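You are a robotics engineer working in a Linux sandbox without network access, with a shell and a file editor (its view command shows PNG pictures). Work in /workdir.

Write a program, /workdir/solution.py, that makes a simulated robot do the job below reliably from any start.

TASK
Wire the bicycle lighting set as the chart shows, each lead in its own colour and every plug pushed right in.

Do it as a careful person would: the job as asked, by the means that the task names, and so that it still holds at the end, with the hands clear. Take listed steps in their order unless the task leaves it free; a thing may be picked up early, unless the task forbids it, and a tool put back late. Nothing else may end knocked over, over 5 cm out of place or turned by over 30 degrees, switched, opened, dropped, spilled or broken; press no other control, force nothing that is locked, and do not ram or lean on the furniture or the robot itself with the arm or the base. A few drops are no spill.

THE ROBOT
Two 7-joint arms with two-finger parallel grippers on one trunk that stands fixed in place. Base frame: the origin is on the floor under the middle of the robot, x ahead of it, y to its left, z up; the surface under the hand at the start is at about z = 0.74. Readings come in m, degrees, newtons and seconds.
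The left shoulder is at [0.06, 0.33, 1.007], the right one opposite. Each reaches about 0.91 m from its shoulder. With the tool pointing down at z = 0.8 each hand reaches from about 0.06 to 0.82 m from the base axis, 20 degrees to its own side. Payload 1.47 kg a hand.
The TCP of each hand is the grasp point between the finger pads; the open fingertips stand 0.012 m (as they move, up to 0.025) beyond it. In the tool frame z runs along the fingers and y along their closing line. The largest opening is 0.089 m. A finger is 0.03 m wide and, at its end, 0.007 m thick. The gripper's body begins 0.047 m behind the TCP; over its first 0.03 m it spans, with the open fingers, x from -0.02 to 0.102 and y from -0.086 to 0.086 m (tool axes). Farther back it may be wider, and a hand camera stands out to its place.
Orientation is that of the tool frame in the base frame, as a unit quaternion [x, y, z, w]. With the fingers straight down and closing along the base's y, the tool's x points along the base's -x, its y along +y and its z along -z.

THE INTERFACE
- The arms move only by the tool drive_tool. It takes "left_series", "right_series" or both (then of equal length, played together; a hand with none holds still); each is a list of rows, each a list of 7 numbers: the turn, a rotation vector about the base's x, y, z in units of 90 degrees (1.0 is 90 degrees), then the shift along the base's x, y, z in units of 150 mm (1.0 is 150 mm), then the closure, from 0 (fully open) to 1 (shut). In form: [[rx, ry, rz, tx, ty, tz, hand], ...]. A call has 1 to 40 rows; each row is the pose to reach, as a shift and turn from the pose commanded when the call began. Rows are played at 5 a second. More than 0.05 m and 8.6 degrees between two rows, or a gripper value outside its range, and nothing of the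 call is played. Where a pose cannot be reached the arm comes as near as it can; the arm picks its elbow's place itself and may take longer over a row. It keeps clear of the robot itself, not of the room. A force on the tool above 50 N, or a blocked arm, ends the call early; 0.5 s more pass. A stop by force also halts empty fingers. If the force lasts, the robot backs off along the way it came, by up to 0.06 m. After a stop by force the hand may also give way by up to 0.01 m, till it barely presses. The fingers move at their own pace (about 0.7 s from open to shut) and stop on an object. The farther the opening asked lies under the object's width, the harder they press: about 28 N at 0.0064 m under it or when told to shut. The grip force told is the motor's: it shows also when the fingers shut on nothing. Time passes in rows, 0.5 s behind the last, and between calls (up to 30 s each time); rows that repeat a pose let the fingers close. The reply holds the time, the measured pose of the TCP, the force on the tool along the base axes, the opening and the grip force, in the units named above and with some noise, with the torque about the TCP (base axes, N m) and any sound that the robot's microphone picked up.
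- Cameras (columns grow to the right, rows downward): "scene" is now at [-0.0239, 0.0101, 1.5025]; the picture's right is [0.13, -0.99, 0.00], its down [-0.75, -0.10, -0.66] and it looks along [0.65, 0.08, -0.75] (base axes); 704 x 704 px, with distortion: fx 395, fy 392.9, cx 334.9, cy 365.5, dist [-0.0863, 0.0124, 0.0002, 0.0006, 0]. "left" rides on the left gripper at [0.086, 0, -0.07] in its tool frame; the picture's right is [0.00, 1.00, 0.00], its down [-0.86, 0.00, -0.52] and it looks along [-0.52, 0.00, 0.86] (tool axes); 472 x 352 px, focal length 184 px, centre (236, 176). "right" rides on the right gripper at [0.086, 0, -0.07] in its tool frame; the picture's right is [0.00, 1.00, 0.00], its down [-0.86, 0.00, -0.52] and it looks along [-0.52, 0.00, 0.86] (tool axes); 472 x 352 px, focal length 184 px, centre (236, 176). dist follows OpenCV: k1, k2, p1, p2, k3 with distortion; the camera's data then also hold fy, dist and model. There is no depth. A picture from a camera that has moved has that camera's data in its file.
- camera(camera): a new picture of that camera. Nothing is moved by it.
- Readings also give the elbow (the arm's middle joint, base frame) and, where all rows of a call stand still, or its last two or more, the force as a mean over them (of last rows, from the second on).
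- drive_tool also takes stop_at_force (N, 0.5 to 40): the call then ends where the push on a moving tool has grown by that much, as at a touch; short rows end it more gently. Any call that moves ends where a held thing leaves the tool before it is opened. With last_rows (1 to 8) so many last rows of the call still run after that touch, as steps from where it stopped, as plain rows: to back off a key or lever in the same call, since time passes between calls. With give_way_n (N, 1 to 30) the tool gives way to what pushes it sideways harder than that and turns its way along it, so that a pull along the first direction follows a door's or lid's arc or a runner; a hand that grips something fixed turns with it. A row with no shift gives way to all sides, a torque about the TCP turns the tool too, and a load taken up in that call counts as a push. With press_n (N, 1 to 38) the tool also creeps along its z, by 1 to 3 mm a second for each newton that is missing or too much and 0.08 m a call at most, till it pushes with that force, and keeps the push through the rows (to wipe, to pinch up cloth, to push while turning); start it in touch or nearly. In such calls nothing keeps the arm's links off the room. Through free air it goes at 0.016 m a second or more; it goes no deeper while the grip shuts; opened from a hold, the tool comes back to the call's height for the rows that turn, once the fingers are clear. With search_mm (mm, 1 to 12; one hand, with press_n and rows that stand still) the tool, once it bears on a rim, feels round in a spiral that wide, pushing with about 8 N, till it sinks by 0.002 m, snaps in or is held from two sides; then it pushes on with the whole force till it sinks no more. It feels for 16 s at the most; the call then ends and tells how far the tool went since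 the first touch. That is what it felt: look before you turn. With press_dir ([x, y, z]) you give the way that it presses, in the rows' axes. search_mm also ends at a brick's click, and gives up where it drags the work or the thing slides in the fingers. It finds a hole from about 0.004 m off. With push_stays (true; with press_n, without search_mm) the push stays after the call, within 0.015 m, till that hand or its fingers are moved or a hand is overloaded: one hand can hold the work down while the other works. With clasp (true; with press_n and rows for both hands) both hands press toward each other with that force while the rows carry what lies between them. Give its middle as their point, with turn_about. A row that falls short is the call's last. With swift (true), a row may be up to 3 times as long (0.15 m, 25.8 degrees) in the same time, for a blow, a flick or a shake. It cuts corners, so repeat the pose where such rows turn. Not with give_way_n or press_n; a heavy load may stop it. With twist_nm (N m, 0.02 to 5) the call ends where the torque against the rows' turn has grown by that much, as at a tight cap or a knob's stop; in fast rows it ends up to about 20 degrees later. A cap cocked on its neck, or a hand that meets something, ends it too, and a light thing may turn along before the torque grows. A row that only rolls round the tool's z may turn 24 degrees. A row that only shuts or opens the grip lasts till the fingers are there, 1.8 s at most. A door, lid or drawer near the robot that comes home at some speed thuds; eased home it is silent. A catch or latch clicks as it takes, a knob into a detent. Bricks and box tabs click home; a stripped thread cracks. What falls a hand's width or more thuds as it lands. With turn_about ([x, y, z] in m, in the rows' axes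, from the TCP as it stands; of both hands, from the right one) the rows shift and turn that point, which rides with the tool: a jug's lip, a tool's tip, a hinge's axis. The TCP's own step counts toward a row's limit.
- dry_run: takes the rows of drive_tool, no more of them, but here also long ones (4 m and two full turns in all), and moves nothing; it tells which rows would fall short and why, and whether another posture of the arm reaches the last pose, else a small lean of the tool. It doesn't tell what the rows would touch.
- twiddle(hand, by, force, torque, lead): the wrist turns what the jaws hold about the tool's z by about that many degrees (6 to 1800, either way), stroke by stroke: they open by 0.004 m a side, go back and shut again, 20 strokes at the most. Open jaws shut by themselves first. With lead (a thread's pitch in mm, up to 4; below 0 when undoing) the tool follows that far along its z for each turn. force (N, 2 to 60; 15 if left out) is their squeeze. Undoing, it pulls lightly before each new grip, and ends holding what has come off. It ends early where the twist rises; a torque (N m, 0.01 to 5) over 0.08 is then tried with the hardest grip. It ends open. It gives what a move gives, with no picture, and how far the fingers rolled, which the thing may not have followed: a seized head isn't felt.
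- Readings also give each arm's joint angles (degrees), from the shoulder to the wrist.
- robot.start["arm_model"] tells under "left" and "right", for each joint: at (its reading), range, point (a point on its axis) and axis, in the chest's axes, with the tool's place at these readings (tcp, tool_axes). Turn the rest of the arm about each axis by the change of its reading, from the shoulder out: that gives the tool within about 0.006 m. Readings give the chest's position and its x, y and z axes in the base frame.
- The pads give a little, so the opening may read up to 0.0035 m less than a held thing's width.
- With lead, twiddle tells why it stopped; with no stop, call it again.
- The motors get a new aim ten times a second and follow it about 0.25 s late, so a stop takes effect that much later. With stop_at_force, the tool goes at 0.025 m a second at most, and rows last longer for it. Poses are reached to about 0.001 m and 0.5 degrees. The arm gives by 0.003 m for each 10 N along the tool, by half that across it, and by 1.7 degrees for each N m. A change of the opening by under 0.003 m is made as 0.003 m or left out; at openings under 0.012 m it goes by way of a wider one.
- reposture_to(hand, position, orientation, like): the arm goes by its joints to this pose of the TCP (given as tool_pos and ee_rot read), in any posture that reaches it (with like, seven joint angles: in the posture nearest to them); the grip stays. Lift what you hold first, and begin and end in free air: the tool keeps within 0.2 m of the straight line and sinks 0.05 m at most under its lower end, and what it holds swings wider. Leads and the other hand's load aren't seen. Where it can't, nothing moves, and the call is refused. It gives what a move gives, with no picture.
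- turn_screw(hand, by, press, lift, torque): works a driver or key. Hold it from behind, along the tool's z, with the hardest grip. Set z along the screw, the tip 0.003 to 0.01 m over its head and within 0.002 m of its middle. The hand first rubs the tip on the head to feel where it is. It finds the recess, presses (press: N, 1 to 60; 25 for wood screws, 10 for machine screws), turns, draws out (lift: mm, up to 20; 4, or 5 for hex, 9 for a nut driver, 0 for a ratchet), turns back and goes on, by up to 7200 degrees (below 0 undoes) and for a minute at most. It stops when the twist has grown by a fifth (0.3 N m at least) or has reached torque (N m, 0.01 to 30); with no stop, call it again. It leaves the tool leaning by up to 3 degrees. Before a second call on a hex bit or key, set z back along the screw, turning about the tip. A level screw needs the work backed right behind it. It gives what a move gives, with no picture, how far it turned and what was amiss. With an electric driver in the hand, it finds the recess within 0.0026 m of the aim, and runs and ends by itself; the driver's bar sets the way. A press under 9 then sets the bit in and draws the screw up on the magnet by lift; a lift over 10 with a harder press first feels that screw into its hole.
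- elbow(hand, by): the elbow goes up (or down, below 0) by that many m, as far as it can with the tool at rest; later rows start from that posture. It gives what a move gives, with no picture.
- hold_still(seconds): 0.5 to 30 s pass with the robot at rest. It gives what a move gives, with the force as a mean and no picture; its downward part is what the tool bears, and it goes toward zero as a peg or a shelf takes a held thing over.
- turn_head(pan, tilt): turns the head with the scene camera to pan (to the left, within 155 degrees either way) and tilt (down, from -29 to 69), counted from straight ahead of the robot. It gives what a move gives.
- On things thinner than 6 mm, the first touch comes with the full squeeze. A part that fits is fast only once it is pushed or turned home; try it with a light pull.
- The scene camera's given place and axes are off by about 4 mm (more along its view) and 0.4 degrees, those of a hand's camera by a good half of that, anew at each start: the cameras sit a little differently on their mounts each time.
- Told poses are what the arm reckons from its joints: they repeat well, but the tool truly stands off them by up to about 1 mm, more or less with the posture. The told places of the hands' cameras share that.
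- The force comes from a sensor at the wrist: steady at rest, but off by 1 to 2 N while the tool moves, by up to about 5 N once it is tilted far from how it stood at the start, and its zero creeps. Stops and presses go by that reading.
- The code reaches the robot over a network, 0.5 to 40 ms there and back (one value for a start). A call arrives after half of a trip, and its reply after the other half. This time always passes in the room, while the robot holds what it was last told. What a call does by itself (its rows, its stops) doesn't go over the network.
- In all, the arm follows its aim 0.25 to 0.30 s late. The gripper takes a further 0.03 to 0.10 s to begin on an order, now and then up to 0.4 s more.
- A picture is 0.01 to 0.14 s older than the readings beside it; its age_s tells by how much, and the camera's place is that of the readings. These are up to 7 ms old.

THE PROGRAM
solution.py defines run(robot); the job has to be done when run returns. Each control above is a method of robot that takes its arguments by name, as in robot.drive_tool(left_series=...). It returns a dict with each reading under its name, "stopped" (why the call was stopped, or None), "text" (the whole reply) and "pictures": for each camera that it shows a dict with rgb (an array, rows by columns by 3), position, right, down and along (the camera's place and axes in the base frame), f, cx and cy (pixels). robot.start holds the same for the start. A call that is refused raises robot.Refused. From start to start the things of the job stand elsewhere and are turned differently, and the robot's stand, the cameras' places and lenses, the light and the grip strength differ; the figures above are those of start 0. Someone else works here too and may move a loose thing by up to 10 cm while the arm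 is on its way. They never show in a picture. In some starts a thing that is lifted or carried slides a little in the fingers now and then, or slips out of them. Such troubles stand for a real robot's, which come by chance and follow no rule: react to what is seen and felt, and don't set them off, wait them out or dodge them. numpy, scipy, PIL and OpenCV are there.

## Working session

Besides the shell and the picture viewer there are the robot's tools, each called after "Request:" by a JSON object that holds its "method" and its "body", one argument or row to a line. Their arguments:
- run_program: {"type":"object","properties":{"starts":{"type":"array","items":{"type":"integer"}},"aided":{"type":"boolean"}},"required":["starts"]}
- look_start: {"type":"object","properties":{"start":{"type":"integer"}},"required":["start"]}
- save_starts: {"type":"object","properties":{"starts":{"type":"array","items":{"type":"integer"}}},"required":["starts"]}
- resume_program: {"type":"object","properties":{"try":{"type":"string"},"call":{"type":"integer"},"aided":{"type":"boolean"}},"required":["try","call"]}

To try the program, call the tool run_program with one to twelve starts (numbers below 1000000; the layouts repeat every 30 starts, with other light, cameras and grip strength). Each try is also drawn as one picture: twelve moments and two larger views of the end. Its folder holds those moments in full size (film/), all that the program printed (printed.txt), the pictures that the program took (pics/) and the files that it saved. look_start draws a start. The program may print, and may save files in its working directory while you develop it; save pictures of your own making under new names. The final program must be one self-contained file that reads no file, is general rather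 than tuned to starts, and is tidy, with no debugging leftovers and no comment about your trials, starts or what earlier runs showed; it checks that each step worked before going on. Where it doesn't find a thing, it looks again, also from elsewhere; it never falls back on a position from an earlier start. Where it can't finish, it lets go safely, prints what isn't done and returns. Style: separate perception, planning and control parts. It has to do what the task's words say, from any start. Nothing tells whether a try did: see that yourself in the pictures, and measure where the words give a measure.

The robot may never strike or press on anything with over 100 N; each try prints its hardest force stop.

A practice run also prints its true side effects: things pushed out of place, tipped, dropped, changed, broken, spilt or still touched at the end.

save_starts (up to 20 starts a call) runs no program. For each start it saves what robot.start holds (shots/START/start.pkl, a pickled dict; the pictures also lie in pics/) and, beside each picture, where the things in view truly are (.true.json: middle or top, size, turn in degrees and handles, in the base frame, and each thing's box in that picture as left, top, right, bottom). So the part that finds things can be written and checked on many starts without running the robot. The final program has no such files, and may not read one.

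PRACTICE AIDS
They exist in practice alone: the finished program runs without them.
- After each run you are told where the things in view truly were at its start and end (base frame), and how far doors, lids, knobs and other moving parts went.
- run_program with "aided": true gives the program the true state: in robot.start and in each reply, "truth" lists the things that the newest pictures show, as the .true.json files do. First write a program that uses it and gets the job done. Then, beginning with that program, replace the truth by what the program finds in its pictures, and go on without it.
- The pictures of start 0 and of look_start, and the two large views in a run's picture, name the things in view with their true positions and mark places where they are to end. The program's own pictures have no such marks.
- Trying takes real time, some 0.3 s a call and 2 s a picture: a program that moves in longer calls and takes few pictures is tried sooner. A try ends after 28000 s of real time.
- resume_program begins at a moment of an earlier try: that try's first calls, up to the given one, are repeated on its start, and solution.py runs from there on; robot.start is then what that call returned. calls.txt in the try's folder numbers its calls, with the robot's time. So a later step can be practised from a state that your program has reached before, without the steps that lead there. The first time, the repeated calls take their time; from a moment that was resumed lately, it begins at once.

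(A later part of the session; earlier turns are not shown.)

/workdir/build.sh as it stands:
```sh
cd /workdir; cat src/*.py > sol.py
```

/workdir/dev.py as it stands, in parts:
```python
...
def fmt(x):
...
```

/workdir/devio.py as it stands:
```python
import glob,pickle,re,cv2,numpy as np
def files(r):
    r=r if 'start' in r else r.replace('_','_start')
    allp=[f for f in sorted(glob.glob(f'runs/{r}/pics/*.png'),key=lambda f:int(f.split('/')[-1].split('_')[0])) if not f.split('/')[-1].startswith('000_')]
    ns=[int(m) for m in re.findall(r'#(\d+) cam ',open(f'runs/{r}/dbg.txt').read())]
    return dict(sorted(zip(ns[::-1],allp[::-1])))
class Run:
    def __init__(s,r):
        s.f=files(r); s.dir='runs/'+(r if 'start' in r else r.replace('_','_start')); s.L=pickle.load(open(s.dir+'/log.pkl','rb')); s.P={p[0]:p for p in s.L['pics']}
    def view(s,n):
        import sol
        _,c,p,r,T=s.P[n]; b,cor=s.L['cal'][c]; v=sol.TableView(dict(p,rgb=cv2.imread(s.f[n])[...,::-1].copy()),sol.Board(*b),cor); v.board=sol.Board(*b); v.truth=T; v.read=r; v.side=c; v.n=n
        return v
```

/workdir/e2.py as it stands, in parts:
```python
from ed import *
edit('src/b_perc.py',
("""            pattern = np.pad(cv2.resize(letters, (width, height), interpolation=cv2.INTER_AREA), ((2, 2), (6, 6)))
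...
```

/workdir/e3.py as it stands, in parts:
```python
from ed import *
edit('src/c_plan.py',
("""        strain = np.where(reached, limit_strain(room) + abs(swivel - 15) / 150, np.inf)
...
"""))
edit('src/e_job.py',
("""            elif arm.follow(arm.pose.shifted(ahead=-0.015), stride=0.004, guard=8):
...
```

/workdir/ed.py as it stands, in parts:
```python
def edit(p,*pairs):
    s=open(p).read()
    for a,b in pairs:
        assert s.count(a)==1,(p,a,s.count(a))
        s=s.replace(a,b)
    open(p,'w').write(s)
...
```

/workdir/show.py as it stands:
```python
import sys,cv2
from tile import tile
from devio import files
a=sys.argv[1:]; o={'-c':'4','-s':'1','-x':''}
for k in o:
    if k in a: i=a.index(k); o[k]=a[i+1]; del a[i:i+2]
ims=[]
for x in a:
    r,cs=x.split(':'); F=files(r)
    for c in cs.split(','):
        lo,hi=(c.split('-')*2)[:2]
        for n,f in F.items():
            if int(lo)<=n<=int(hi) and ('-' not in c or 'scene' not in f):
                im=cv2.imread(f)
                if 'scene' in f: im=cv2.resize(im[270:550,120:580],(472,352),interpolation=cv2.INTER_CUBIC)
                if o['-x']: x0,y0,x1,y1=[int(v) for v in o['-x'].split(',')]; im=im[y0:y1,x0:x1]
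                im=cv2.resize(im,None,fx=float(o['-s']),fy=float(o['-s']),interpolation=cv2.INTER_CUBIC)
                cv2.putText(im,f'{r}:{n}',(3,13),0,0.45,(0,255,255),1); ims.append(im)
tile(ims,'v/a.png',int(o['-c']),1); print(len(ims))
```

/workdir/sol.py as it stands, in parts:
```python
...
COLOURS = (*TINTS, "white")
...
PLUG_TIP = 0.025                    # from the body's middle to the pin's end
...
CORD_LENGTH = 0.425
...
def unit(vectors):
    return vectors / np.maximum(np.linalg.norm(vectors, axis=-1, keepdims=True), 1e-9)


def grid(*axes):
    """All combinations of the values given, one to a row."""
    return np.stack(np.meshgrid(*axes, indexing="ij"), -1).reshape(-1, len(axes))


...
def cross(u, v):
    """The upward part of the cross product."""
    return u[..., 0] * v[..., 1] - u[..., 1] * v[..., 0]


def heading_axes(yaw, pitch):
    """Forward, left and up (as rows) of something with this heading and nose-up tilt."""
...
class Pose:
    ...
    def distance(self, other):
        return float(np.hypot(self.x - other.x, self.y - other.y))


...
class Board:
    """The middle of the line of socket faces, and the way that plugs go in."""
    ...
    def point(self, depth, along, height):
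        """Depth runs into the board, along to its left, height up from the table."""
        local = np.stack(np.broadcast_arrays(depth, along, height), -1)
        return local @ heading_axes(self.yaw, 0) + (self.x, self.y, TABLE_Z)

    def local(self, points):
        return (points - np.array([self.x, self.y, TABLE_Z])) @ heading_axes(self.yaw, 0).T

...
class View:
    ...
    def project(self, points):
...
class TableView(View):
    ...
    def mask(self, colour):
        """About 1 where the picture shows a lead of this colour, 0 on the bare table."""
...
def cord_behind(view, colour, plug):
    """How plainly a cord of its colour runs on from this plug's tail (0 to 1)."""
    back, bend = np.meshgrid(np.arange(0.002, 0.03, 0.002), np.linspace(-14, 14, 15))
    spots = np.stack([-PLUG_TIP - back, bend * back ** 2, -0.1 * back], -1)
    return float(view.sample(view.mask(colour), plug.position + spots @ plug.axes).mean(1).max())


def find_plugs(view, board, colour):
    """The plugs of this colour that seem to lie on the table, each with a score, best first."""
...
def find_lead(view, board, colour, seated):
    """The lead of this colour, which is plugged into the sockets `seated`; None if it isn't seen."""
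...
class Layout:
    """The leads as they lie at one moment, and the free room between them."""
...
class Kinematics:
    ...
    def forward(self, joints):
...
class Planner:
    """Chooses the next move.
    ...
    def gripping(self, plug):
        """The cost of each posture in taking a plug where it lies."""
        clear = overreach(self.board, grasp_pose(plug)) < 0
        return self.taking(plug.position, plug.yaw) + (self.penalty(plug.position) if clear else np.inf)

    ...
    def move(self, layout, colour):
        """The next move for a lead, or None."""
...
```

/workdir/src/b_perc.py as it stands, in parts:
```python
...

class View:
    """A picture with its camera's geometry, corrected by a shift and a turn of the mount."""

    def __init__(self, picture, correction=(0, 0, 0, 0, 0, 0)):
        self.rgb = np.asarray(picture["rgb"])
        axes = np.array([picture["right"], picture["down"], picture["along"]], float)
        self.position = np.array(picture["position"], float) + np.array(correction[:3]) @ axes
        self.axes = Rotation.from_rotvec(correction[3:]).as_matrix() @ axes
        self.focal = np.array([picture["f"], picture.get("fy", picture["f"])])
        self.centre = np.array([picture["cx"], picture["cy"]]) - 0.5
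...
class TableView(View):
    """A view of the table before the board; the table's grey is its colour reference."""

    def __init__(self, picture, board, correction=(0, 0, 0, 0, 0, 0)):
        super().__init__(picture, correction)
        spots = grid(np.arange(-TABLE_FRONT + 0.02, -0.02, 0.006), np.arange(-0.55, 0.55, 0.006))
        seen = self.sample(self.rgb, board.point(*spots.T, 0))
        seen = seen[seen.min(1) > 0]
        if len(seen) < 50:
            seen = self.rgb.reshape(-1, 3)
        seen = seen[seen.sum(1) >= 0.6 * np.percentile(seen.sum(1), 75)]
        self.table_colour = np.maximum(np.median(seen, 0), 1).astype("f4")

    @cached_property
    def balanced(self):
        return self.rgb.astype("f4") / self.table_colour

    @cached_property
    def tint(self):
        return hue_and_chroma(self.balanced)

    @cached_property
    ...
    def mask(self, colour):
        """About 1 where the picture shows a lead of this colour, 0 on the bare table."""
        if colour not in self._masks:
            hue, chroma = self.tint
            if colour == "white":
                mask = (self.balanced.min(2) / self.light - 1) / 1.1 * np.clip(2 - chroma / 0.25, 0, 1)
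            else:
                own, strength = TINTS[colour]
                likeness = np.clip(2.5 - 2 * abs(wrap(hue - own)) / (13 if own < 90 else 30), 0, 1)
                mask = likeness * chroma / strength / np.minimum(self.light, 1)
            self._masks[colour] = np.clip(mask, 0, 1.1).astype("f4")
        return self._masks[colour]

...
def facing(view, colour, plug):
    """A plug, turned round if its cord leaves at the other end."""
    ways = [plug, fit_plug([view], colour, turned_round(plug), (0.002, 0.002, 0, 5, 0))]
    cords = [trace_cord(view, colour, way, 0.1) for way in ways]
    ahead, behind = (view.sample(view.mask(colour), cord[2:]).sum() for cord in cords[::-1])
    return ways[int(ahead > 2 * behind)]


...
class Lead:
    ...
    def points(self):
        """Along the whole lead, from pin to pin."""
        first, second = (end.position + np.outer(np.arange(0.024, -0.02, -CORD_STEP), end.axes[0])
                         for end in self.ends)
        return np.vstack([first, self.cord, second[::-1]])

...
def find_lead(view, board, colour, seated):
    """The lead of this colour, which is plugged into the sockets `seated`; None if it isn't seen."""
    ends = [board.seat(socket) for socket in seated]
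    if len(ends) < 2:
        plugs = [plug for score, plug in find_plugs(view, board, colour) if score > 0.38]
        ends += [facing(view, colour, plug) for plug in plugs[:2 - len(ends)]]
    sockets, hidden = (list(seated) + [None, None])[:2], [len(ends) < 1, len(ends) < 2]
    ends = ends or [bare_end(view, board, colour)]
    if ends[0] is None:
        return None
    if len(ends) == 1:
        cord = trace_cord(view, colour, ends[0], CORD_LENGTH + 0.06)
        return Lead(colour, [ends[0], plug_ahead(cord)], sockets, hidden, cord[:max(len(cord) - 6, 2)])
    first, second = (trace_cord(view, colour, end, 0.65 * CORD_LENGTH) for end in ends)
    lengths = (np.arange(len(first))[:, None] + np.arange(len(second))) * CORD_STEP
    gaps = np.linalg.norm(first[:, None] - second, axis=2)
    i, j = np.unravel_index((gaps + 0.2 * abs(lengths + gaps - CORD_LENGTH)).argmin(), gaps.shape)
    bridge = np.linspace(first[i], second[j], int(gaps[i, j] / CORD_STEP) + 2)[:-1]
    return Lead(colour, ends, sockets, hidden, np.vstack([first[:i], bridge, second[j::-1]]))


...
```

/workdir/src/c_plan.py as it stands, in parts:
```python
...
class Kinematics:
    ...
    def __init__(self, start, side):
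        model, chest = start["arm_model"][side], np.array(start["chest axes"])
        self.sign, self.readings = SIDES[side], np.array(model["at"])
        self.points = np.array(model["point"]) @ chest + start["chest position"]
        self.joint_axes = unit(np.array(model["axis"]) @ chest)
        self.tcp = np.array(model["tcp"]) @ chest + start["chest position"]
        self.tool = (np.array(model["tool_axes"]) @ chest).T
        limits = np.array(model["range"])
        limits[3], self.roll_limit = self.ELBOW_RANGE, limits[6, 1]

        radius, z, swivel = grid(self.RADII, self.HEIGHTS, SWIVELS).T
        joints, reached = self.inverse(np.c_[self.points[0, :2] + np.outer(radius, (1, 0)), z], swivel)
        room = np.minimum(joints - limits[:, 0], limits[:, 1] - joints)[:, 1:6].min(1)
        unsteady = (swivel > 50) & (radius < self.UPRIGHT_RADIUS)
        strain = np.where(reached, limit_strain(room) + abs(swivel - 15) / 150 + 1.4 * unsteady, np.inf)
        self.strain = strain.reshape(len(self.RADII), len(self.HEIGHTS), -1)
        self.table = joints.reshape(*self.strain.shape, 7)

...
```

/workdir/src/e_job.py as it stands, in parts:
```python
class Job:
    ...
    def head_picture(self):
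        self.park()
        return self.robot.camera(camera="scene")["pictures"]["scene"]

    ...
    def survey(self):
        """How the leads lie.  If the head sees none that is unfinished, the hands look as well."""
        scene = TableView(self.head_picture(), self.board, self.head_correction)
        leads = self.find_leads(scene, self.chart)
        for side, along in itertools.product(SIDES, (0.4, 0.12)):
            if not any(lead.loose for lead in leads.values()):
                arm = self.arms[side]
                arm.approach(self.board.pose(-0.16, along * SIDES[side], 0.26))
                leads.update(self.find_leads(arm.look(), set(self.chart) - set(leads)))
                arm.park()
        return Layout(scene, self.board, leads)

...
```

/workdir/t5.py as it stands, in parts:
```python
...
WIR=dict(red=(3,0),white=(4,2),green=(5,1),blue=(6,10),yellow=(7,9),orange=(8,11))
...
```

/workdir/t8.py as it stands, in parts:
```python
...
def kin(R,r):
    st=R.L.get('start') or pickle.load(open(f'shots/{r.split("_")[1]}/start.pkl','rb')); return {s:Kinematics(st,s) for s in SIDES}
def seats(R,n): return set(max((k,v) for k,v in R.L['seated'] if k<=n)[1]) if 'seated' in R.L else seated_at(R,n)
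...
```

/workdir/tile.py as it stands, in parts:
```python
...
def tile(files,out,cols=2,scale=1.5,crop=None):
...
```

View /workdir/v/a.png

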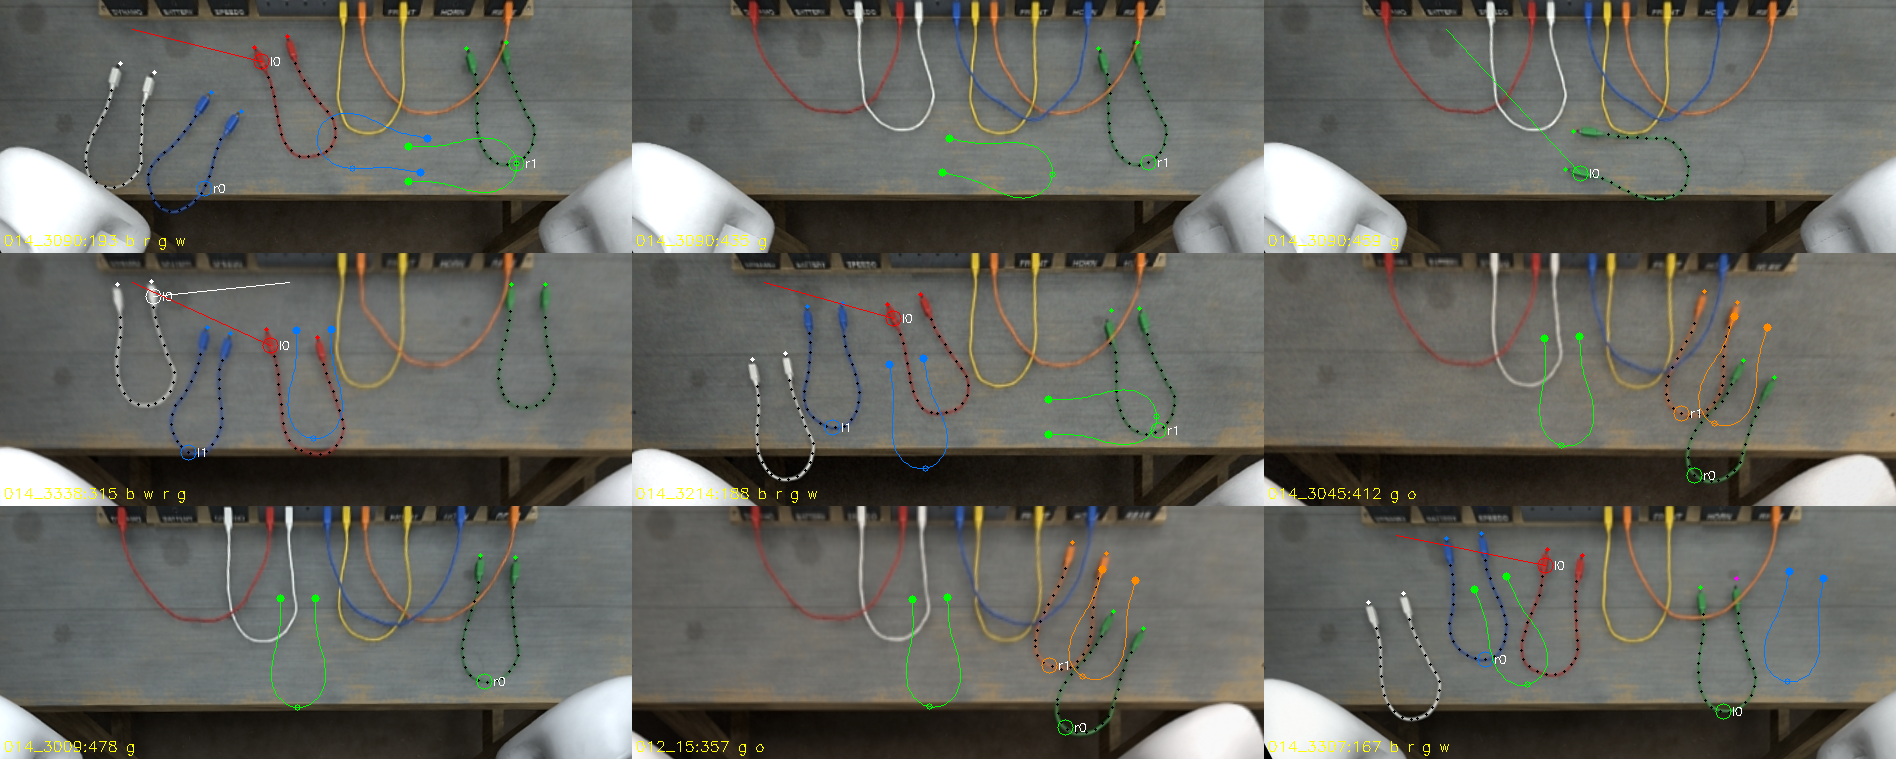

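```bash
cd /workdir; python - <<'EOF'
from t8 import *
r='014_3090'; R=Run(r); K=kin(R,r)
for n in(435,459):
    v=R.view(n); S=seats(R,n); B=v.board; P=Planner(K,B,WIR)
    leads={c:find_lead(v,B,c,[s for s in WIR[c] if s in S]) for c in COLOURS}; Ly=Layout(v,B,leads)
    m=P.move(Ly,'green'); print(dev.fmt(m))
    if n==459: print(P.gripping(m.place).round(1)[:14],P.pushing[1].round(1)[:14],P.pushing[0].round(1)[:14])
EOF
python lg.py 014_3214 380 560; python show.py 014_3214:407,438,441,445,449,452,457,466,469 -c 4
```

```text
Shift(green right1/20 (342.2,-330.4,742.0 y114.0 p-0.0) end (319.3,-148.3,773.0 y175.2 p0.0))
Wiring(green, left0/40, (321.1,48.9,746.5 y75.2 p0.0), 1)
[0.4 0.2 0.1 0.  0.2 1.7 1.8 inf inf inf inf inf inf inf] [inf inf inf inf 0.7 0.5 0.4 inf inf inf inf inf inf inf] [inf inf inf inf inf 1.  0.6 0.7 0.9 inf inf inf inf inf]
 => red plug is in
S383 S(white left0/20 (354,315,742 y146) end (390,18,773 y141) 
S407 W(white, left0/40, (544,150,746 y25), 2  True short [-0.4  0.6  0.4] => white plug is in
S437 W(white, left0/20, (357,624,746 y108), 4 => the white plug isn't where it was seen
S445 W(white, left0/20, (359,645,746 y120), 4 => the white plug isn't where it was seen
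S453 W(white, left0/72, (588,21,746 y-41), 4 CH => the fingers can't get at the white plug
S468 S(white right0/20 (547,57,745 y-38) end (472,87,773 y-26) 
S491 P(white, right0/20, (508,44,746 y-67), (569,76,746 y-19) 
S515 W(white, left0/72, (575,74,746 y-36), 4  True short [ 0.8  0.8 -0.1] => white plug is in
S546 S(green right1/20 (410,-342,742 y111) end (399,-137,773 y162) 
2
```

View /workdir/v/a.png

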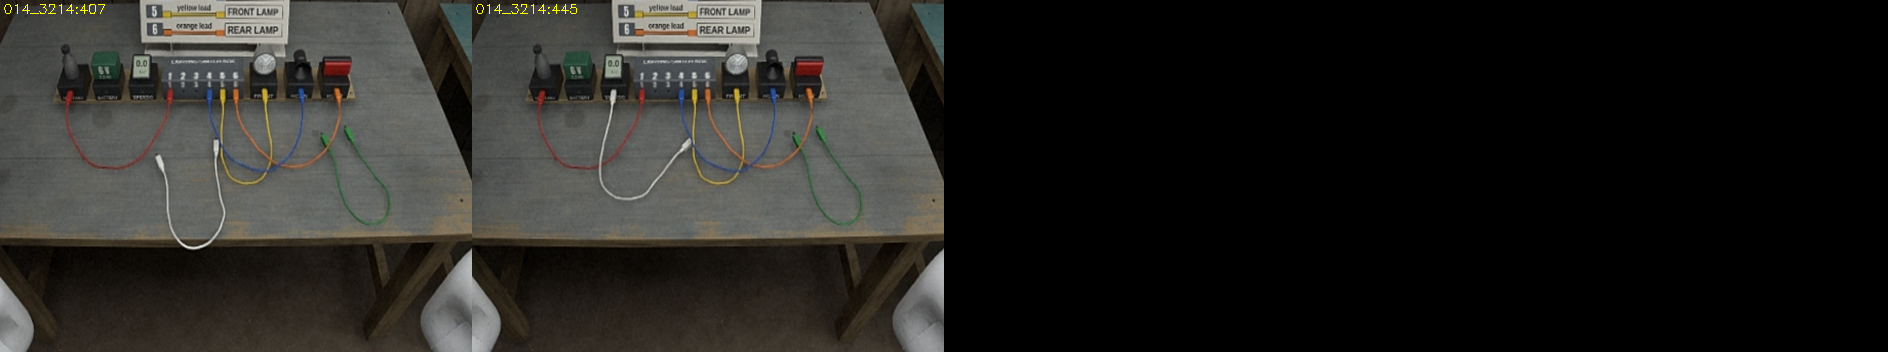

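```bash
cd /workdir; python - <<'EOF'
from t8 import *
r='014_3214'; R=Run(r); ims=[]
for n in(407,437,445,453):
    v=R.view(n); B=v.board
    F=find_plugs(v,B,'white'); print(n,[(round(s,2),dev.fmt(p),round(cord_behind(v,'white',p),2)) for s,p in F])
    im=v.rgb[...,::-1].copy()
    for s,p in F:
        if s>.3: cv2.circle(im,np.int32(v.project(p.position)),12,(0,0,255),1)
    ims+= [cv2.resize(im[330:600,0:420],None,fx=1.1,fy=1.1)]
    ims+= [cv2.resize(cv2.cvtColor(np.uint8(v.mask('white')*230),cv2.COLOR_GRAY2BGR)[330:600,0:420],None,fx=1.1,fy=1.1)]
tile(ims,'v/a.png',4,1)
EOF
```

```text
407 [(0.82, '(544.2,150.2,746.5 y25.2 p0.0)', 0.65), (0.76, '(582.2,16.5,746.5 y-1.2 p0.0)', 0.82), (0.62, '(354.4,623.6,746.5 y-62.0 p0.0)', 0.86), (0.5, '(357.2,573.3,746.5 y-107.8 p0.0)', 1.1), (0.33, '(359.0,62.9,746.5 y108.8 p0.0)', 0.95), (0.31, '(363.3,40.7,746.5 y-86.5 p0.0)', 0.79), (0.25, '(369.2,73.2,746.5 y79.0 p0.0)', 0.26), (0.09, '(547.8,14.2,746.5 y-176.8 p0.0)', 0.92)]
437 [(0.63, '(357.8,624.4,746.5 y108.8 p0.0)', 0.81), (0.62, '(588.6,20.5,746.5 y-43.0 p0.0)', 0.7), (0.36, '(356.9,570.3,746.5 y-110.0 p0.0)', 1.1), (0.3, '(622.3,219.6,746.5 y-178.8 p0.0)', 0.95), (0.26, '(656.8,223.9,746.5 y169.2 p0.0)', 1.0), (0.26, '(674.6,222.9,746.5 y171.2 p0.0)', 1.09)]
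445 [(0.66, '(360.1,645.4,746.5 y-57.5 p0.0)', 0.78), (0.63, '(589.1,20.0,746.5 y-42.5 p0.0)', 0.64), (0.35, '(366.7,594.7,746.5 y-105.5 p0.0)', 1.04), (0.27, '(654.7,223.9,746.5 y168.0 p0.0)', 0.99), (0.21, '(581.3,230.5,746.5 y167.5 p0.0)', 0.93), (0.2, '(352.6,551.0,746.5 y-117.0 p0.0)', 0.86)]
453 [(0.66, '(588.6,21.1,746.5 y-41.0 p0.0)', 0.63), (0.62, '(354.4,624.9,746.5 y-63.0 p0.0)', 0.73), (0.56, '(359.6,610.9,746.5 y-76.5 p0.0)', 0.86), (0.51, '(357.2,571.6,746.5 y-108.0 p0.0)', 1.1), (0.27, '(655.5,223.9,746.5 y168.0 p0.0)', 1.0), (0.25, '(612.5,228.5,746.5 y165.0 p0.0)', 0.9)]
```

View /workdir/v/a.png

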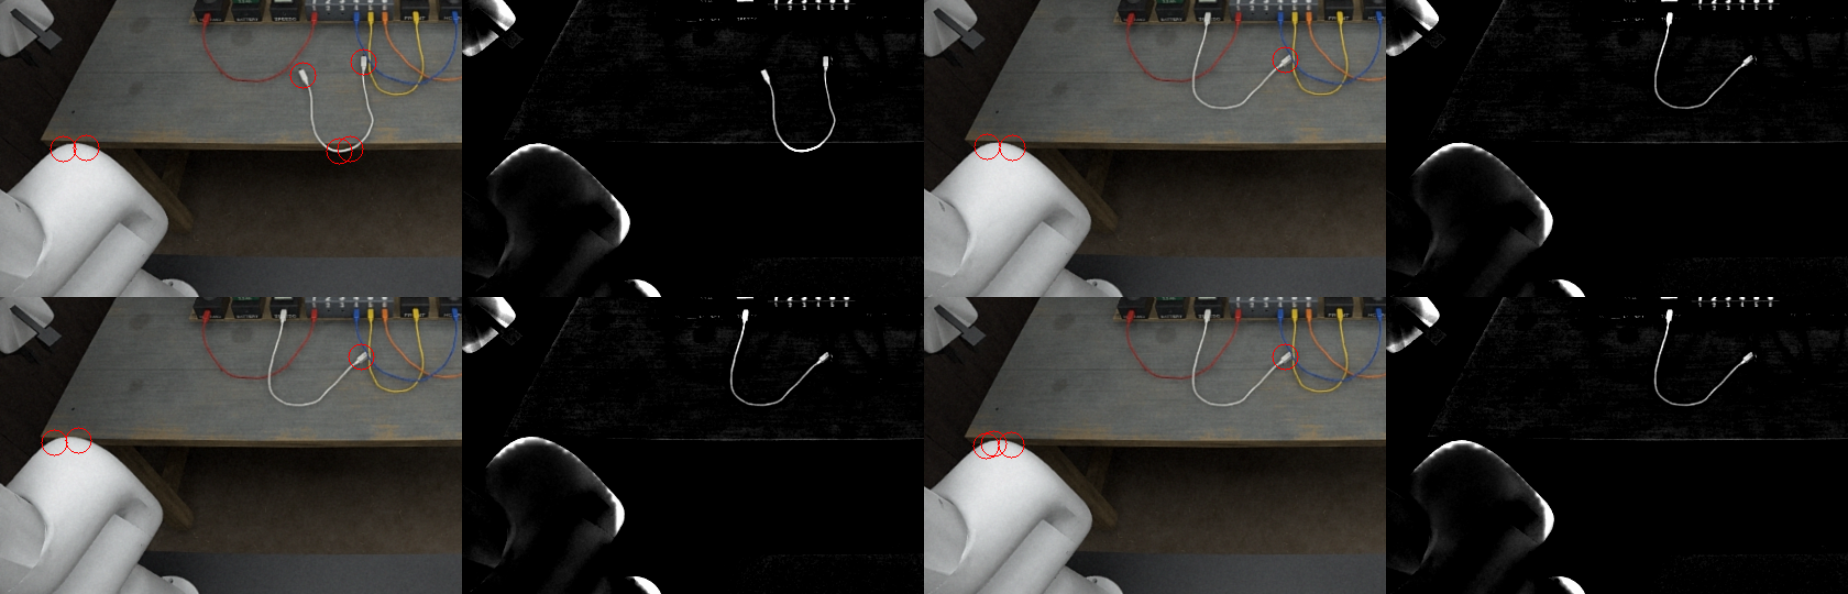

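```bash
cd /workdir; python - <<'EOF'
from t8 import *
ims=[]
for r,n in(('014_3214',437),('014_3090',193),('014_3045',412),('014_3338',41),('012_15',87),('014_3276',170)):
    R=Run(r); v=R.view(n); im=v.rgb[...,::-1].copy()
    for s in SIDES:
        e=np.array(v.read[s+'_elbow']); print(r,s,e)
        c=v.project(e)
        for rad in(.07,.085):
            t=np.radians(np.arange(0,360,15)); d=unit(e-v.position); a=unit(np.cross(d,(0,0,1))); b=np.cross(d,a)
            P=v.project(e+rad*(np.outer(np.cos(t),a)+np.outer(np.sin(t),b))); cv2.polylines(im,[np.int32(P)],True,(0,0,255),1)
    P=v.project(v.board.point(np.array([-.02,-.02,-.36,-.36]),np.array([.6,-.6,-.6,.6]),0)); cv2.polylines(im,[np.int32(P)],True,(0,255,0),1)
    ims.append(im[300:660])
tile(ims,'v/a.png',2,1)
EOF
```

```text
014_3214 left [0.093  0.3391 1.3029]
014_3214 right [ 0.0939 -0.3369  1.303 ]
014_3090 left [0.093  0.34   1.3031]
014_3090 right [ 0.0941 -0.3379  1.303 ]
014_3045 left [0.0929 0.3409 1.303 ]
014_3045 right [ 0.095  -0.3382  1.303 ]
014_3338 left [0.095 0.337 1.303]
014_3338 right [ 0.095  -0.338   1.3029]
012_15 left [0.0951 0.337  1.3029]
012_15 right [ 0.094  -0.3369  1.303 ]
014_3276 left [0.0949 0.337  1.303 ]
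014_3276 right [ 0.0951 -0.337   1.3029]
```

View /workdir/v/a.png

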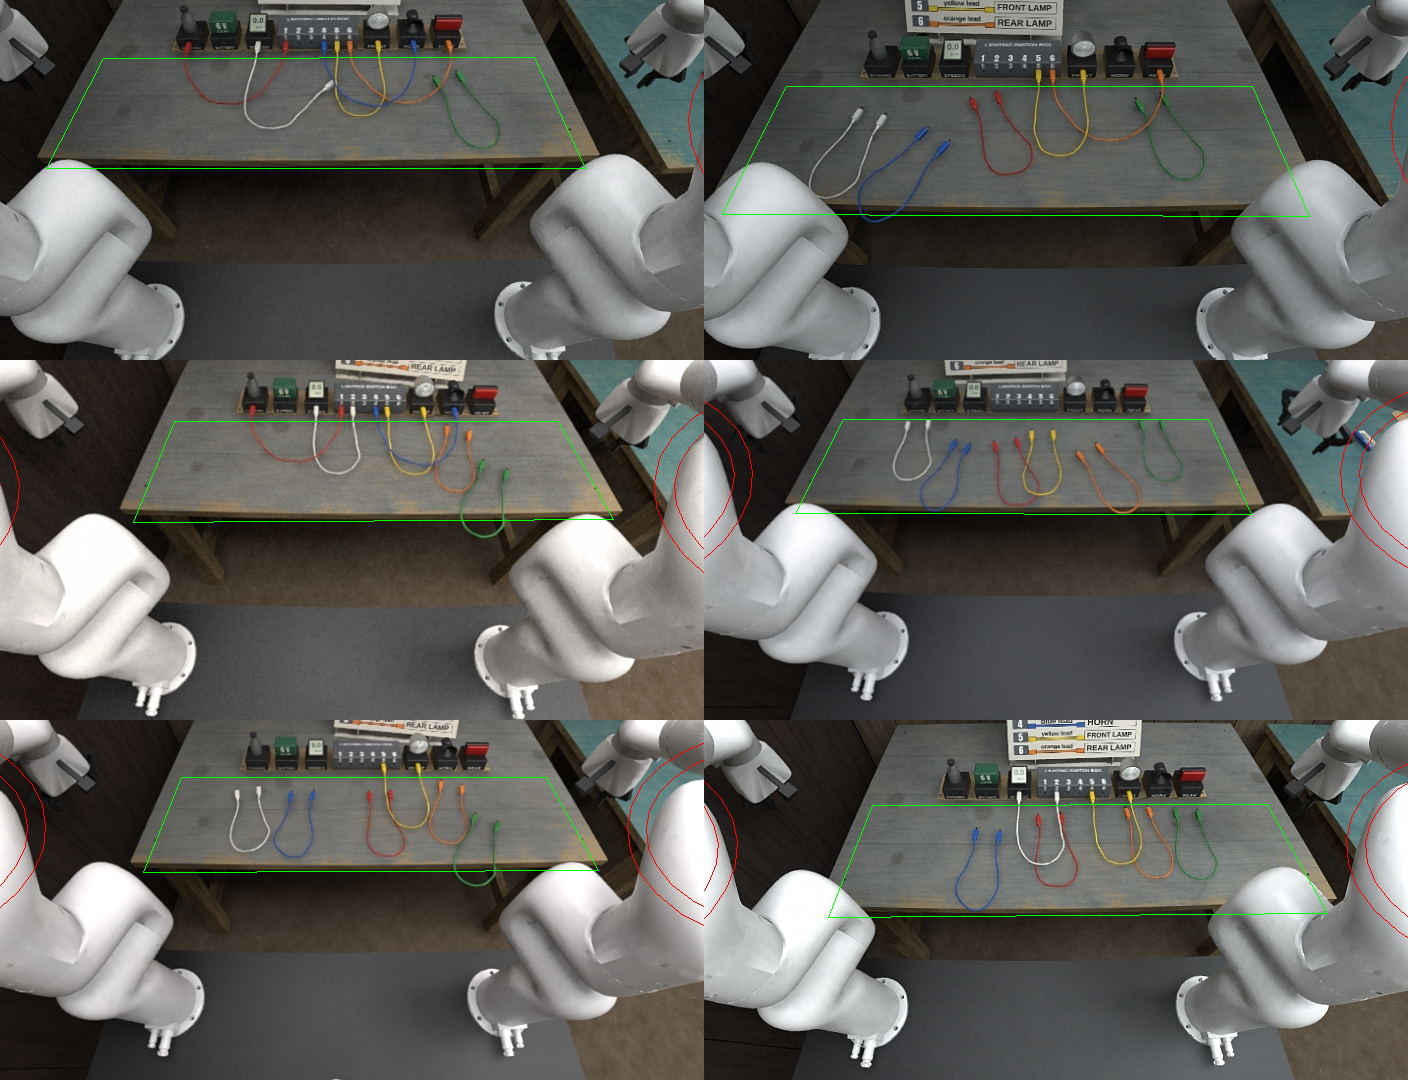

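```bash
cd /workdir; python - <<'EOF'
from t8 import *
ims=[]
for r,n in(('014_3214',437),('014_3090',193),('014_3045',412),('014_3338',41),('012_15',87),('014_3276',170)):
    R=Run(r); v=R.view(n); im=v.rgb[...,::-1].copy(); K=kin(R,r)
    for s in SIDES:
        _,_,pts,ax=K[s].forward(np.array([v.read[s+'_joint angles']])); print(s,pts[0,1].round(3),ax[0,1].round(2))
        for rad,off,col in((.075,.05,(0,0,255)),(.08,.06,(255,0,0))):
            e=pts[0,1]+off*ax[0,1]*np.sign(ax[0,1,0])
            t=np.radians(np.arange(0,360,15)); d=unit(e-v.position); a=unit(np.cross(d,(0,0,1))); b=np.cross(d,a)
            P=v.project(e+rad*(np.outer(np.cos(t),a)+np.outer(np.sin(t),b))); cv2.polylines(im,[np.int32(P)],True,col,1)
    P=v.project(v.board.point(np.array([-.02,-.02,-.36,-.36]),np.array([.6,-.6,-.6,.6]),0)); cv2.polylines(im,[np.int32(P)],True,(0,255,0),1)
    ims.append(im[380:600])
tile(ims,'v/a.png',2,1)
EOF
```

```text
left [0.06  0.33  1.007] [-0.9   0.43  0.  ]
right [ 0.06  -0.33   1.007] [0.93 0.36 0.  ]
left [0.06  0.33  1.007] [-0.88  0.47  0.  ]
right [ 0.06  -0.33   1.007] [0.92 0.39 0.  ]
left [0.06  0.33  1.007] [-0.87  0.49  0.  ]
right [ 0.06  -0.33   1.007] [0.94 0.35 0.  ]
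left [0.06  0.33  1.007] [-0.94  0.35  0.  ]
right [ 0.06  -0.33   1.007] [0.93 0.36 0.  ]
left [0.06  0.33  1.007] [-0.94  0.34  0.  ]
right [ 0.06  -0.33   1.007] [0.94 0.34 0.  ]
left [0.06  0.33  1.007] [-0.95  0.33  0.  ]
right [ 0.06  -0.33   1.007] [0.95 0.32 0.  ]
```

View /workdir/v/a.png

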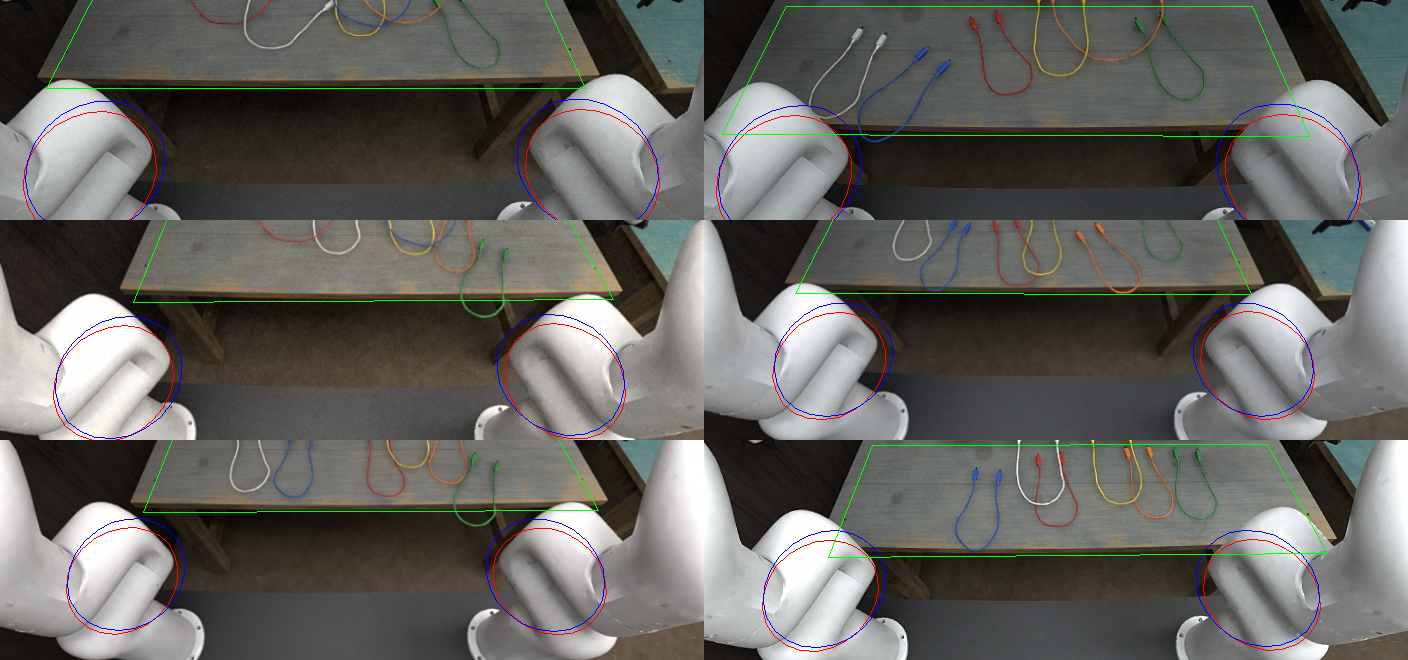

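```bash
cd /workdir; cat > e4.py <<'EOF'
from ed import *
edit('src/b_perc.py',
('''    """A view of the table before the board; the table's grey is its colour reference."""

    def __init__(self, picture, board, correction=(0, 0, 0, 0, 0, 0)):
        super().__init__(picture, correction)
''','''    """A view of the table before the board; the table's grey is its colour reference.

    The robot's `shoulders` are as white as a lead, so what they cover is left out.
    """

    def __init__(self, picture, board, correction=(0, 0, 0, 0, 0, 0), shoulders=()):
        super().__init__(picture, correction)
        self.uncovered = np.ones(self.rgb.shape[:2], "f4")
        ball = heading_axes(*grid(range(0, 360, 15), range(-75, 90, 15)).T)[:, 0]
        for shoulder in shoulders:
            housing = self.project(shoulder + HOUSING_OFFSET + HOUSING_RADIUS * ball)
            cv2.fillConvexPoly(self.uncovered, cv2.convexHull(np.int32(housing)), 0)
'''),
("""np.clip(2 - chroma / 0.25, 0, 1)
""","""np.clip(2 - chroma / 0.25, 0, 1)
                mask *= self.uncovered
"""),
("""class View:
""","""# A ball that holds the housing of a parked arm's shoulder: its middle from the joint, and its radius.
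HOUSING_OFFSET = np.array([0.052, 0, 0.04])
HOUSING_RADIUS = 0.085


class View:
"""),
("""    if len(ends) < 2:
        plugs = [plug for score, plug in find_plugs(view, board, colour) if score > 0.38]
        ends += [facing(view, colour, plug) for plug in plugs[:2 - len(ends)]]
""","""    for score, plug in find_plugs(view, board, colour) if len(ends) < 2 else ():
        within_reach = all(plug.distance(end) < CORD_LENGTH + 2 * PLUG_TIP for end in ends)
        if score > 0.38 and within_reach and len(ends) < 2:
            ends.append(facing(view, colour, plug))
"""))
edit('src/e_job.py',
("""        scene = TableView(self.head_picture(), self.board, self.head_correction)
""","""        shoulders = [arm.kinematics.shoulder for arm in self.arms.values()]
        scene = TableView(self.head_picture(), self.board, self.head_correction, shoulders)
"""))
s=open('src/c_plan.py').read()
s=s.replace('self.points[0, :2]','self.shoulder[:2]').replace("""        self.joint_axes = unit(""","""        self.shoulder = self.points[0]
        self.joint_axes = unit(""")
open('src/c_plan.py','w').write(s)
edit('devio.py',("sol.Board(*b),cor);","sol.Board(*b),cor,[np.array([.06,.33*k,1.007]) for k in(1,-1)] if c=='scene' else ());"))
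EOF
python e4.py; sh build.sh; python - <<'EOF'
from t8 import *
ims=[]
for r,n in(('014_3214',437),('014_3090',193),('014_3045',412),('014_3338',41),('012_15',87),('014_3276',170)):
    R=Run(r); v=R.view(n); im=v.rgb[...,::-1].copy(); K=kin(R,r); print(K['left'].shoulder)
    im[v.uncovered==0]//=2; im[v.mask('white')>.4]=(0,0,255)
    P=v.project(v.board.point(np.array([-.02,-.02,-.36,-.36]),np.array([.6,-.6,-.6,.6]),0)); cv2.polylines(im,[np.int32(P)],True,(0,255,0),1)
    ims.append(im[340:600]); print([(round(s,2),dev.fmt(p)) for s,p in find_plugs(v,v.board,'white') if s>.3])
tile(ims,'v/a.png',2,1)
EOF
```

```text
[0.0601 0.3299 1.0069]
[(0.62, '(588.6,20.5,746.5 y-43.0 p0.0)'), (0.37, '(361.8,607.2,746.5 y-87.2 p0.0)'), (0.3, '(361.7,593.6,746.5 y-97.2 p0.0)')]
[0.0599 0.3298 1.007 ]
[(0.84, '(500.1,429.6,746.5 y-14.5 p0.0)'), (0.79, '(483.3,366.0,746.5 y-15.8 p0.0)'), (0.35, '(355.4,629.2,746.5 y111.8 p0.0)')]
[0.06  0.33  1.007]
[(0.38, '(357.9,-628.2,746.5 y-89.2 p0.0)'), (0.34, '(353.2,-650.2,746.5 y-108.0 p0.0)')]
[0.06   0.3301 1.007 ]
[(0.92, '(666.2,359.0,746.5 y7.0 p0.0)'), (0.89, '(659.5,424.3,746.5 y7.0 p0.0)'), (0.76, '(369.6,631.5,746.5 y88.8 p0.0)'), (0.37, '(364.3,599.0,746.5 y-109.2 p0.0)')]
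[0.0598 0.33   1.0069]
[(0.9, '(612.8,299.8,746.5 y15.0 p0.0)'), (0.84, '(626.6,235.5,746.5 y10.0 p0.0)')]
[0.06   0.3301 1.007 ]
[(0.44, '(238.5,391.9,746.5 y-142.0 p0.0)'), (0.38, '(349.4,-673.8,746.5 y43.8 p0.0)'), (0.3, '(365.1,-653.6,746.5 y67.8 p0.0)')]
```

View /workdir/v/a.png

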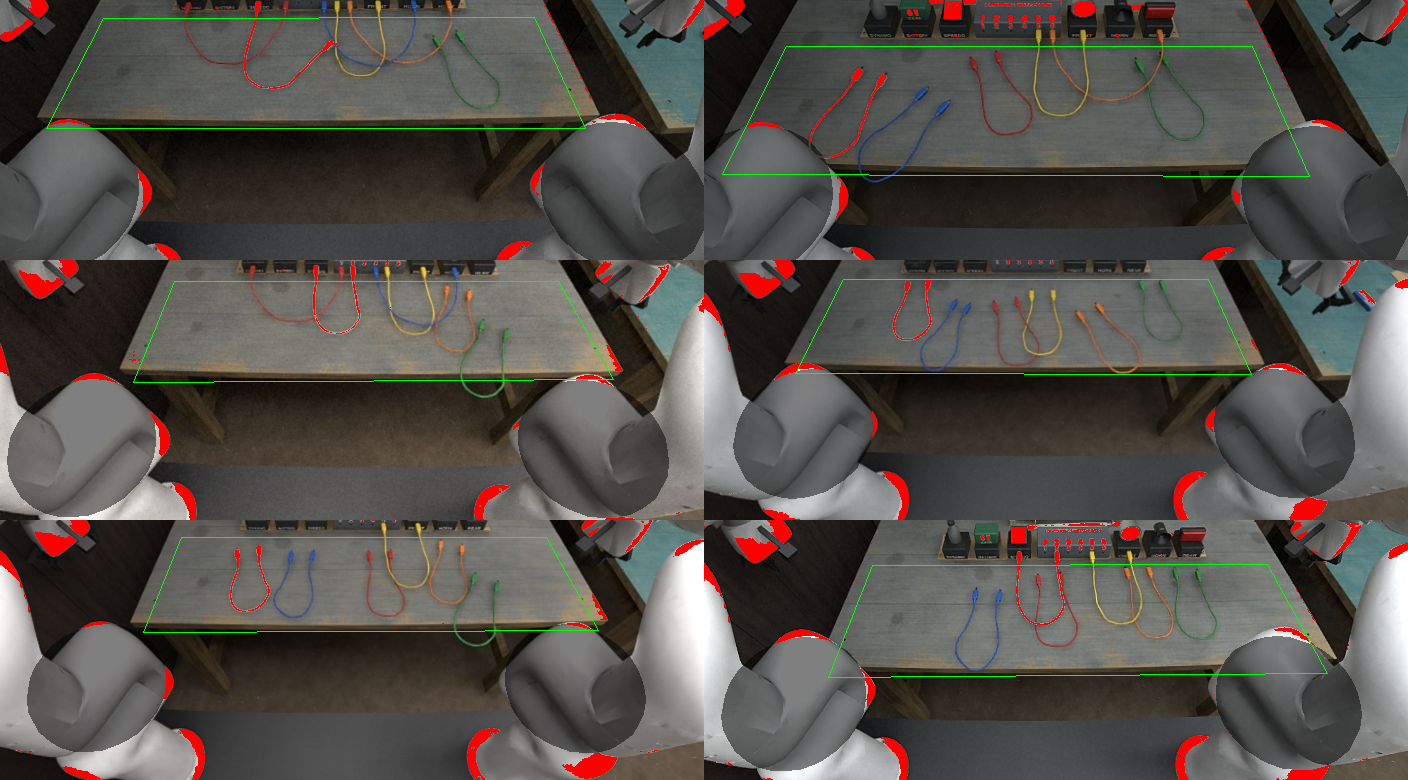

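```bash
cd /workdir; sed -i 's/^HOUSING_OFFSET = .*/HOUSING_OFFSET = np.array([0.055, 0, 0.036])/; s/^HOUSING_RADIUS = .*/HOUSING_RADIUS = 0.102/' src/b_perc.py; sh build.sh; cat > t19.py <<'EOF'
import glob,sys
from t8 import *
for d in sorted(glob.glob(f'runs/{sys.argv[1]}_*')):
    r=d[5:].replace('start',''); R=Run(r); ns=[n for n,p in R.P.items() if p[1]=='scene'][1:]
    bad=[]
    for n in ns[::2]:
        v=R.view(n); S=seats(R,n)
        for c in COLOURS:
            k=2-len([s for s in WIR[c] if s in S])
            if k==0: continue
            F=[(s,p) for s,p in find_plugs(v,v.board,c) if s>.38]
            for s,p in F[k:]: bad.append(f'{n}{c[0]}:{s:.2f}<{F[k-1][0]:.2f}@{(v.board.local(p.position)[:2]*1000).round().astype(int).tolist()}')
            if len(F)<k: bad.append(f'{n}{c[0]}:miss')
    print(r,len(ns[::2]),' '.join(bad),flush=True)
EOF
(python t19.py 014 > v/f1.txt 2>&1 & python t19.py 012 > v/f2.txt 2>&1; wait); cat v/f1.txt v/f2.txt | cut -c1-420
```

```text
014_3009 9 96g:miss
014_3045 10 41g:0.46<0.57@[-369, -294] 41g:0.41<0.57@[-362, -202] 105g:0.46<0.57@[-369, -295] 160g:0.45<0.58@[-369, -295] 208g:0.45<0.57@[-369, -295] 264g:0.48<0.56@[-369, -295] 264g:0.40<0.56@[-362, -202] 264w:0.42<0.75@[-349, 114] 264w:0.39<0.75@[-350, 131] 326g:0.46<0.56@[-370, -294] 326g:0.41<0.56@[-369, -209] 381g:0.48<0.57@[-369, -296] 381g:0.41<0.57@[-372, -207] 381g:0.38<0.57@[-234, -348] 436g:0.46<0.65@[-359
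014_3076 12 41o:0.42<0.70@[-333, -134] 95o:0.40<0.71@[-337, -111] 157g:miss 250b:0.38<0.71@[-96, 140] 355r:0.46<0.57@[-115, -58]
014_3090 9 41g:0.51<0.77@[-78, -360] 217b:0.42<0.82@[-352, -177]
014_3121 8 41r:0.58<0.82@[-356, 96] 41r:0.52<0.82@[-360, 57] 103r:0.59<0.83@[-354, 98] 103r:0.52<0.83@[-359, 54] 159r:0.53<0.82@[-350, 66] 159g:miss 214r:0.51<0.57@[-350, 68] 214r:0.51<0.57@[-348, 84] 214g:miss 275r:0.56<0.81@[-348, 79] 275g:miss 337g:miss 400g:miss
014_3152 9 41r:0.53<0.79@[-124, 95] 98w:0.57<0.82@[-130, 422] 272r:0.40<0.77@[-98, 37]
014_3183 8 41y:0.47<0.66@[-342, -30] 451g:0.42<0.61@[-347, 75]
014_3214 13 212r:0.55<0.81@[-78, 36] 212b:0.49<0.75@[-360, 15] 212b:0.49<0.75@[-363, 103]
014_3245 8 41b:0.45<0.75@[-353, 134] 108b:0.49<0.75@[-352, 138] 173g:miss 229g:miss 290g:miss 346g:miss 402g:miss
014_3276 8 43w:0.39<0.81@[-161, 366] 281g:miss 344g:miss 399g:miss
014_3307 8 41g:miss 105g:miss 167g:miss 222g:miss 285g:miss 340g:miss 403g:miss
014_3338 13 41o:0.48<0.63@[-347, -247] 86r:0.59<0.70@[-345, -2] 86o:0.48<0.62@[-346, -274] 86o:0.41<0.62@[-348, -254] 86y:0.50<0.64@[-352, -45] 138r:0.57<0.71@[-344, -8] 138o:0.48<0.63@[-346, -272] 138o:0.44<0.63@[-346, -242] 193r:0.57<0.70@[-344, 1] 193o:0.49<0.64@[-346, -275] 193o:0.43<0.64@[-346, -243] 238r:0.60<0.70@[-344, 4] 238g:miss 285r:0.57<0.71@[-344, -6] 339r:0.60<0.73@[-344, 5] 339b:0.57<0.66@[-365, -13] 
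012_15 10 33g:0.40<0.57@[-371, -208] 33g:0.39<0.57@[-370, -296] 87g:0.39<0.57@[-369, -298] 135g:0.41<0.57@[-370, -297] 135g:0.39<0.57@[-371, -208] 177g:0.42<0.58@[-371, -209] 177g:0.38<0.58@[-371, -295] 225g:0.40<0.57@[-371, -208] 225w:0.40<0.77@[-355, 137] 281g:0.43<0.58@[-371, -209] 281g:0.38<0.58@[-370, -296] 330g:0.39<0.59@[-371, -208] 378g:0.40<0.59@[-359, 36] 378g:0.38<0.59@[-362, 101]
012_16 38 309o:miss 349o:miss 389o:miss 429o:miss 470o:miss 510o:miss 588r:miss 588o:miss 654o:miss 701o:miss 743o:miss 800o:miss 848o:miss 904o:miss 944o:miss 987o:miss 1027o:miss 1070o:miss 1110o:miss 1150o:miss 1190o:miss 1230o:miss 1270o:miss 1313o:miss 1356o:miss 1440o:miss 1480o:miss 1520o:miss 1560o:miss 1603o:miss 1643o:miss 1683o:miss 1723o:miss 1766o:miss 1806o:miss 1846o:miss
012_17 12 218b:miss 267b:miss 322b:miss 370b:miss
012_18 12 33o:0.43<0.76@[-339, -270] 33b:0.41<0.76@[-337, 177] 82o:0.46<0.70@[-339, -264] 82b:0.38<0.74@[-336, 180] 340r:0.39<0.83@[-130, 57]
012_19 8 
012_20 14 33o:0.40<0.76@[-350, -215] 135r:0.47<0.81@[-148, 68] 135r:0.43<0.81@[-344, 32] 135r:0.39<0.81@[-341, 8] 182r:0.45<0.83@[-341, 14] 222r:0.52<0.83@[-345, 8] 268r:0.50<0.83@[-345, 9] 316r:0.43<0.82@[-341, 14]
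012_21 15 33g:0.42<0.73@[-357, -311] 86g:0.43<0.74@[-357, -311] 133g:0.42<0.73@[-357, -311] 133b:0.52<0.82@[-86, 198] 175g:0.43<0.73@[-356, -314] 217g:0.43<0.73@[-357, -311] 259g:0.43<0.74@[-357, -311] 301g:0.42<0.74@[-358, -311] 301g:0.38<0.74@[-364, -268] 343g:0.43<0.74@[-358, -311] 397g:0.44<0.61@[-358, -311] 445g:0.42<0.62@[-358, -311] 445g:0.38<0.62@[-364, -269] 493g:0.41<0.61@[-357, -311] 549g:0.42<0.61@[-357, 
012_23 9 33o:0.45<0.71@[-339, -185] 33o:0.45<0.71@[-340, -209] 136g:0.39<0.64@[-344, -380] 136b:0.50<0.72@[-150, 235]
012_24 9 33y:0.51<0.66@[-347, -13] 88y:0.40<0.59@[-341, -29] 287g:0.40<0.66@[-359, -292]
012_25 9 71w:0.41<0.79@[-362, 229] 119g:miss 167g:miss 167w:0.40<0.80@[-361, 229] 215g:miss 215b:0.43<0.68@[-350, 141] 215b:0.39<0.68@[-352, 119] 215w:0.40<0.79@[-362, 229] 269g:miss 269w:0.40<0.80@[-362, 229] 323g:miss 371g:miss 420g:0.40<0.69@[-353, -147]
012_26 11 33o:0.44<0.64@[-342, -262] 80o:0.44<0.63@[-342, -262] 122o:0.44<0.64@[-342, -264] 170o:0.46<0.64@[-343, -245] 170o:0.45<0.64@[-342, -262] 225o:0.45<0.62@[-341, -265] 225b:0.39<0.41@[-343, 127] 273o:0.45<0.63@[-342, -260] 321o:0.41<0.64@[-341, -217] 376o:0.41<0.64@[-342, -218]
012_9 7 80g:miss 183b:0.42<0.64@[-356, 101]
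```

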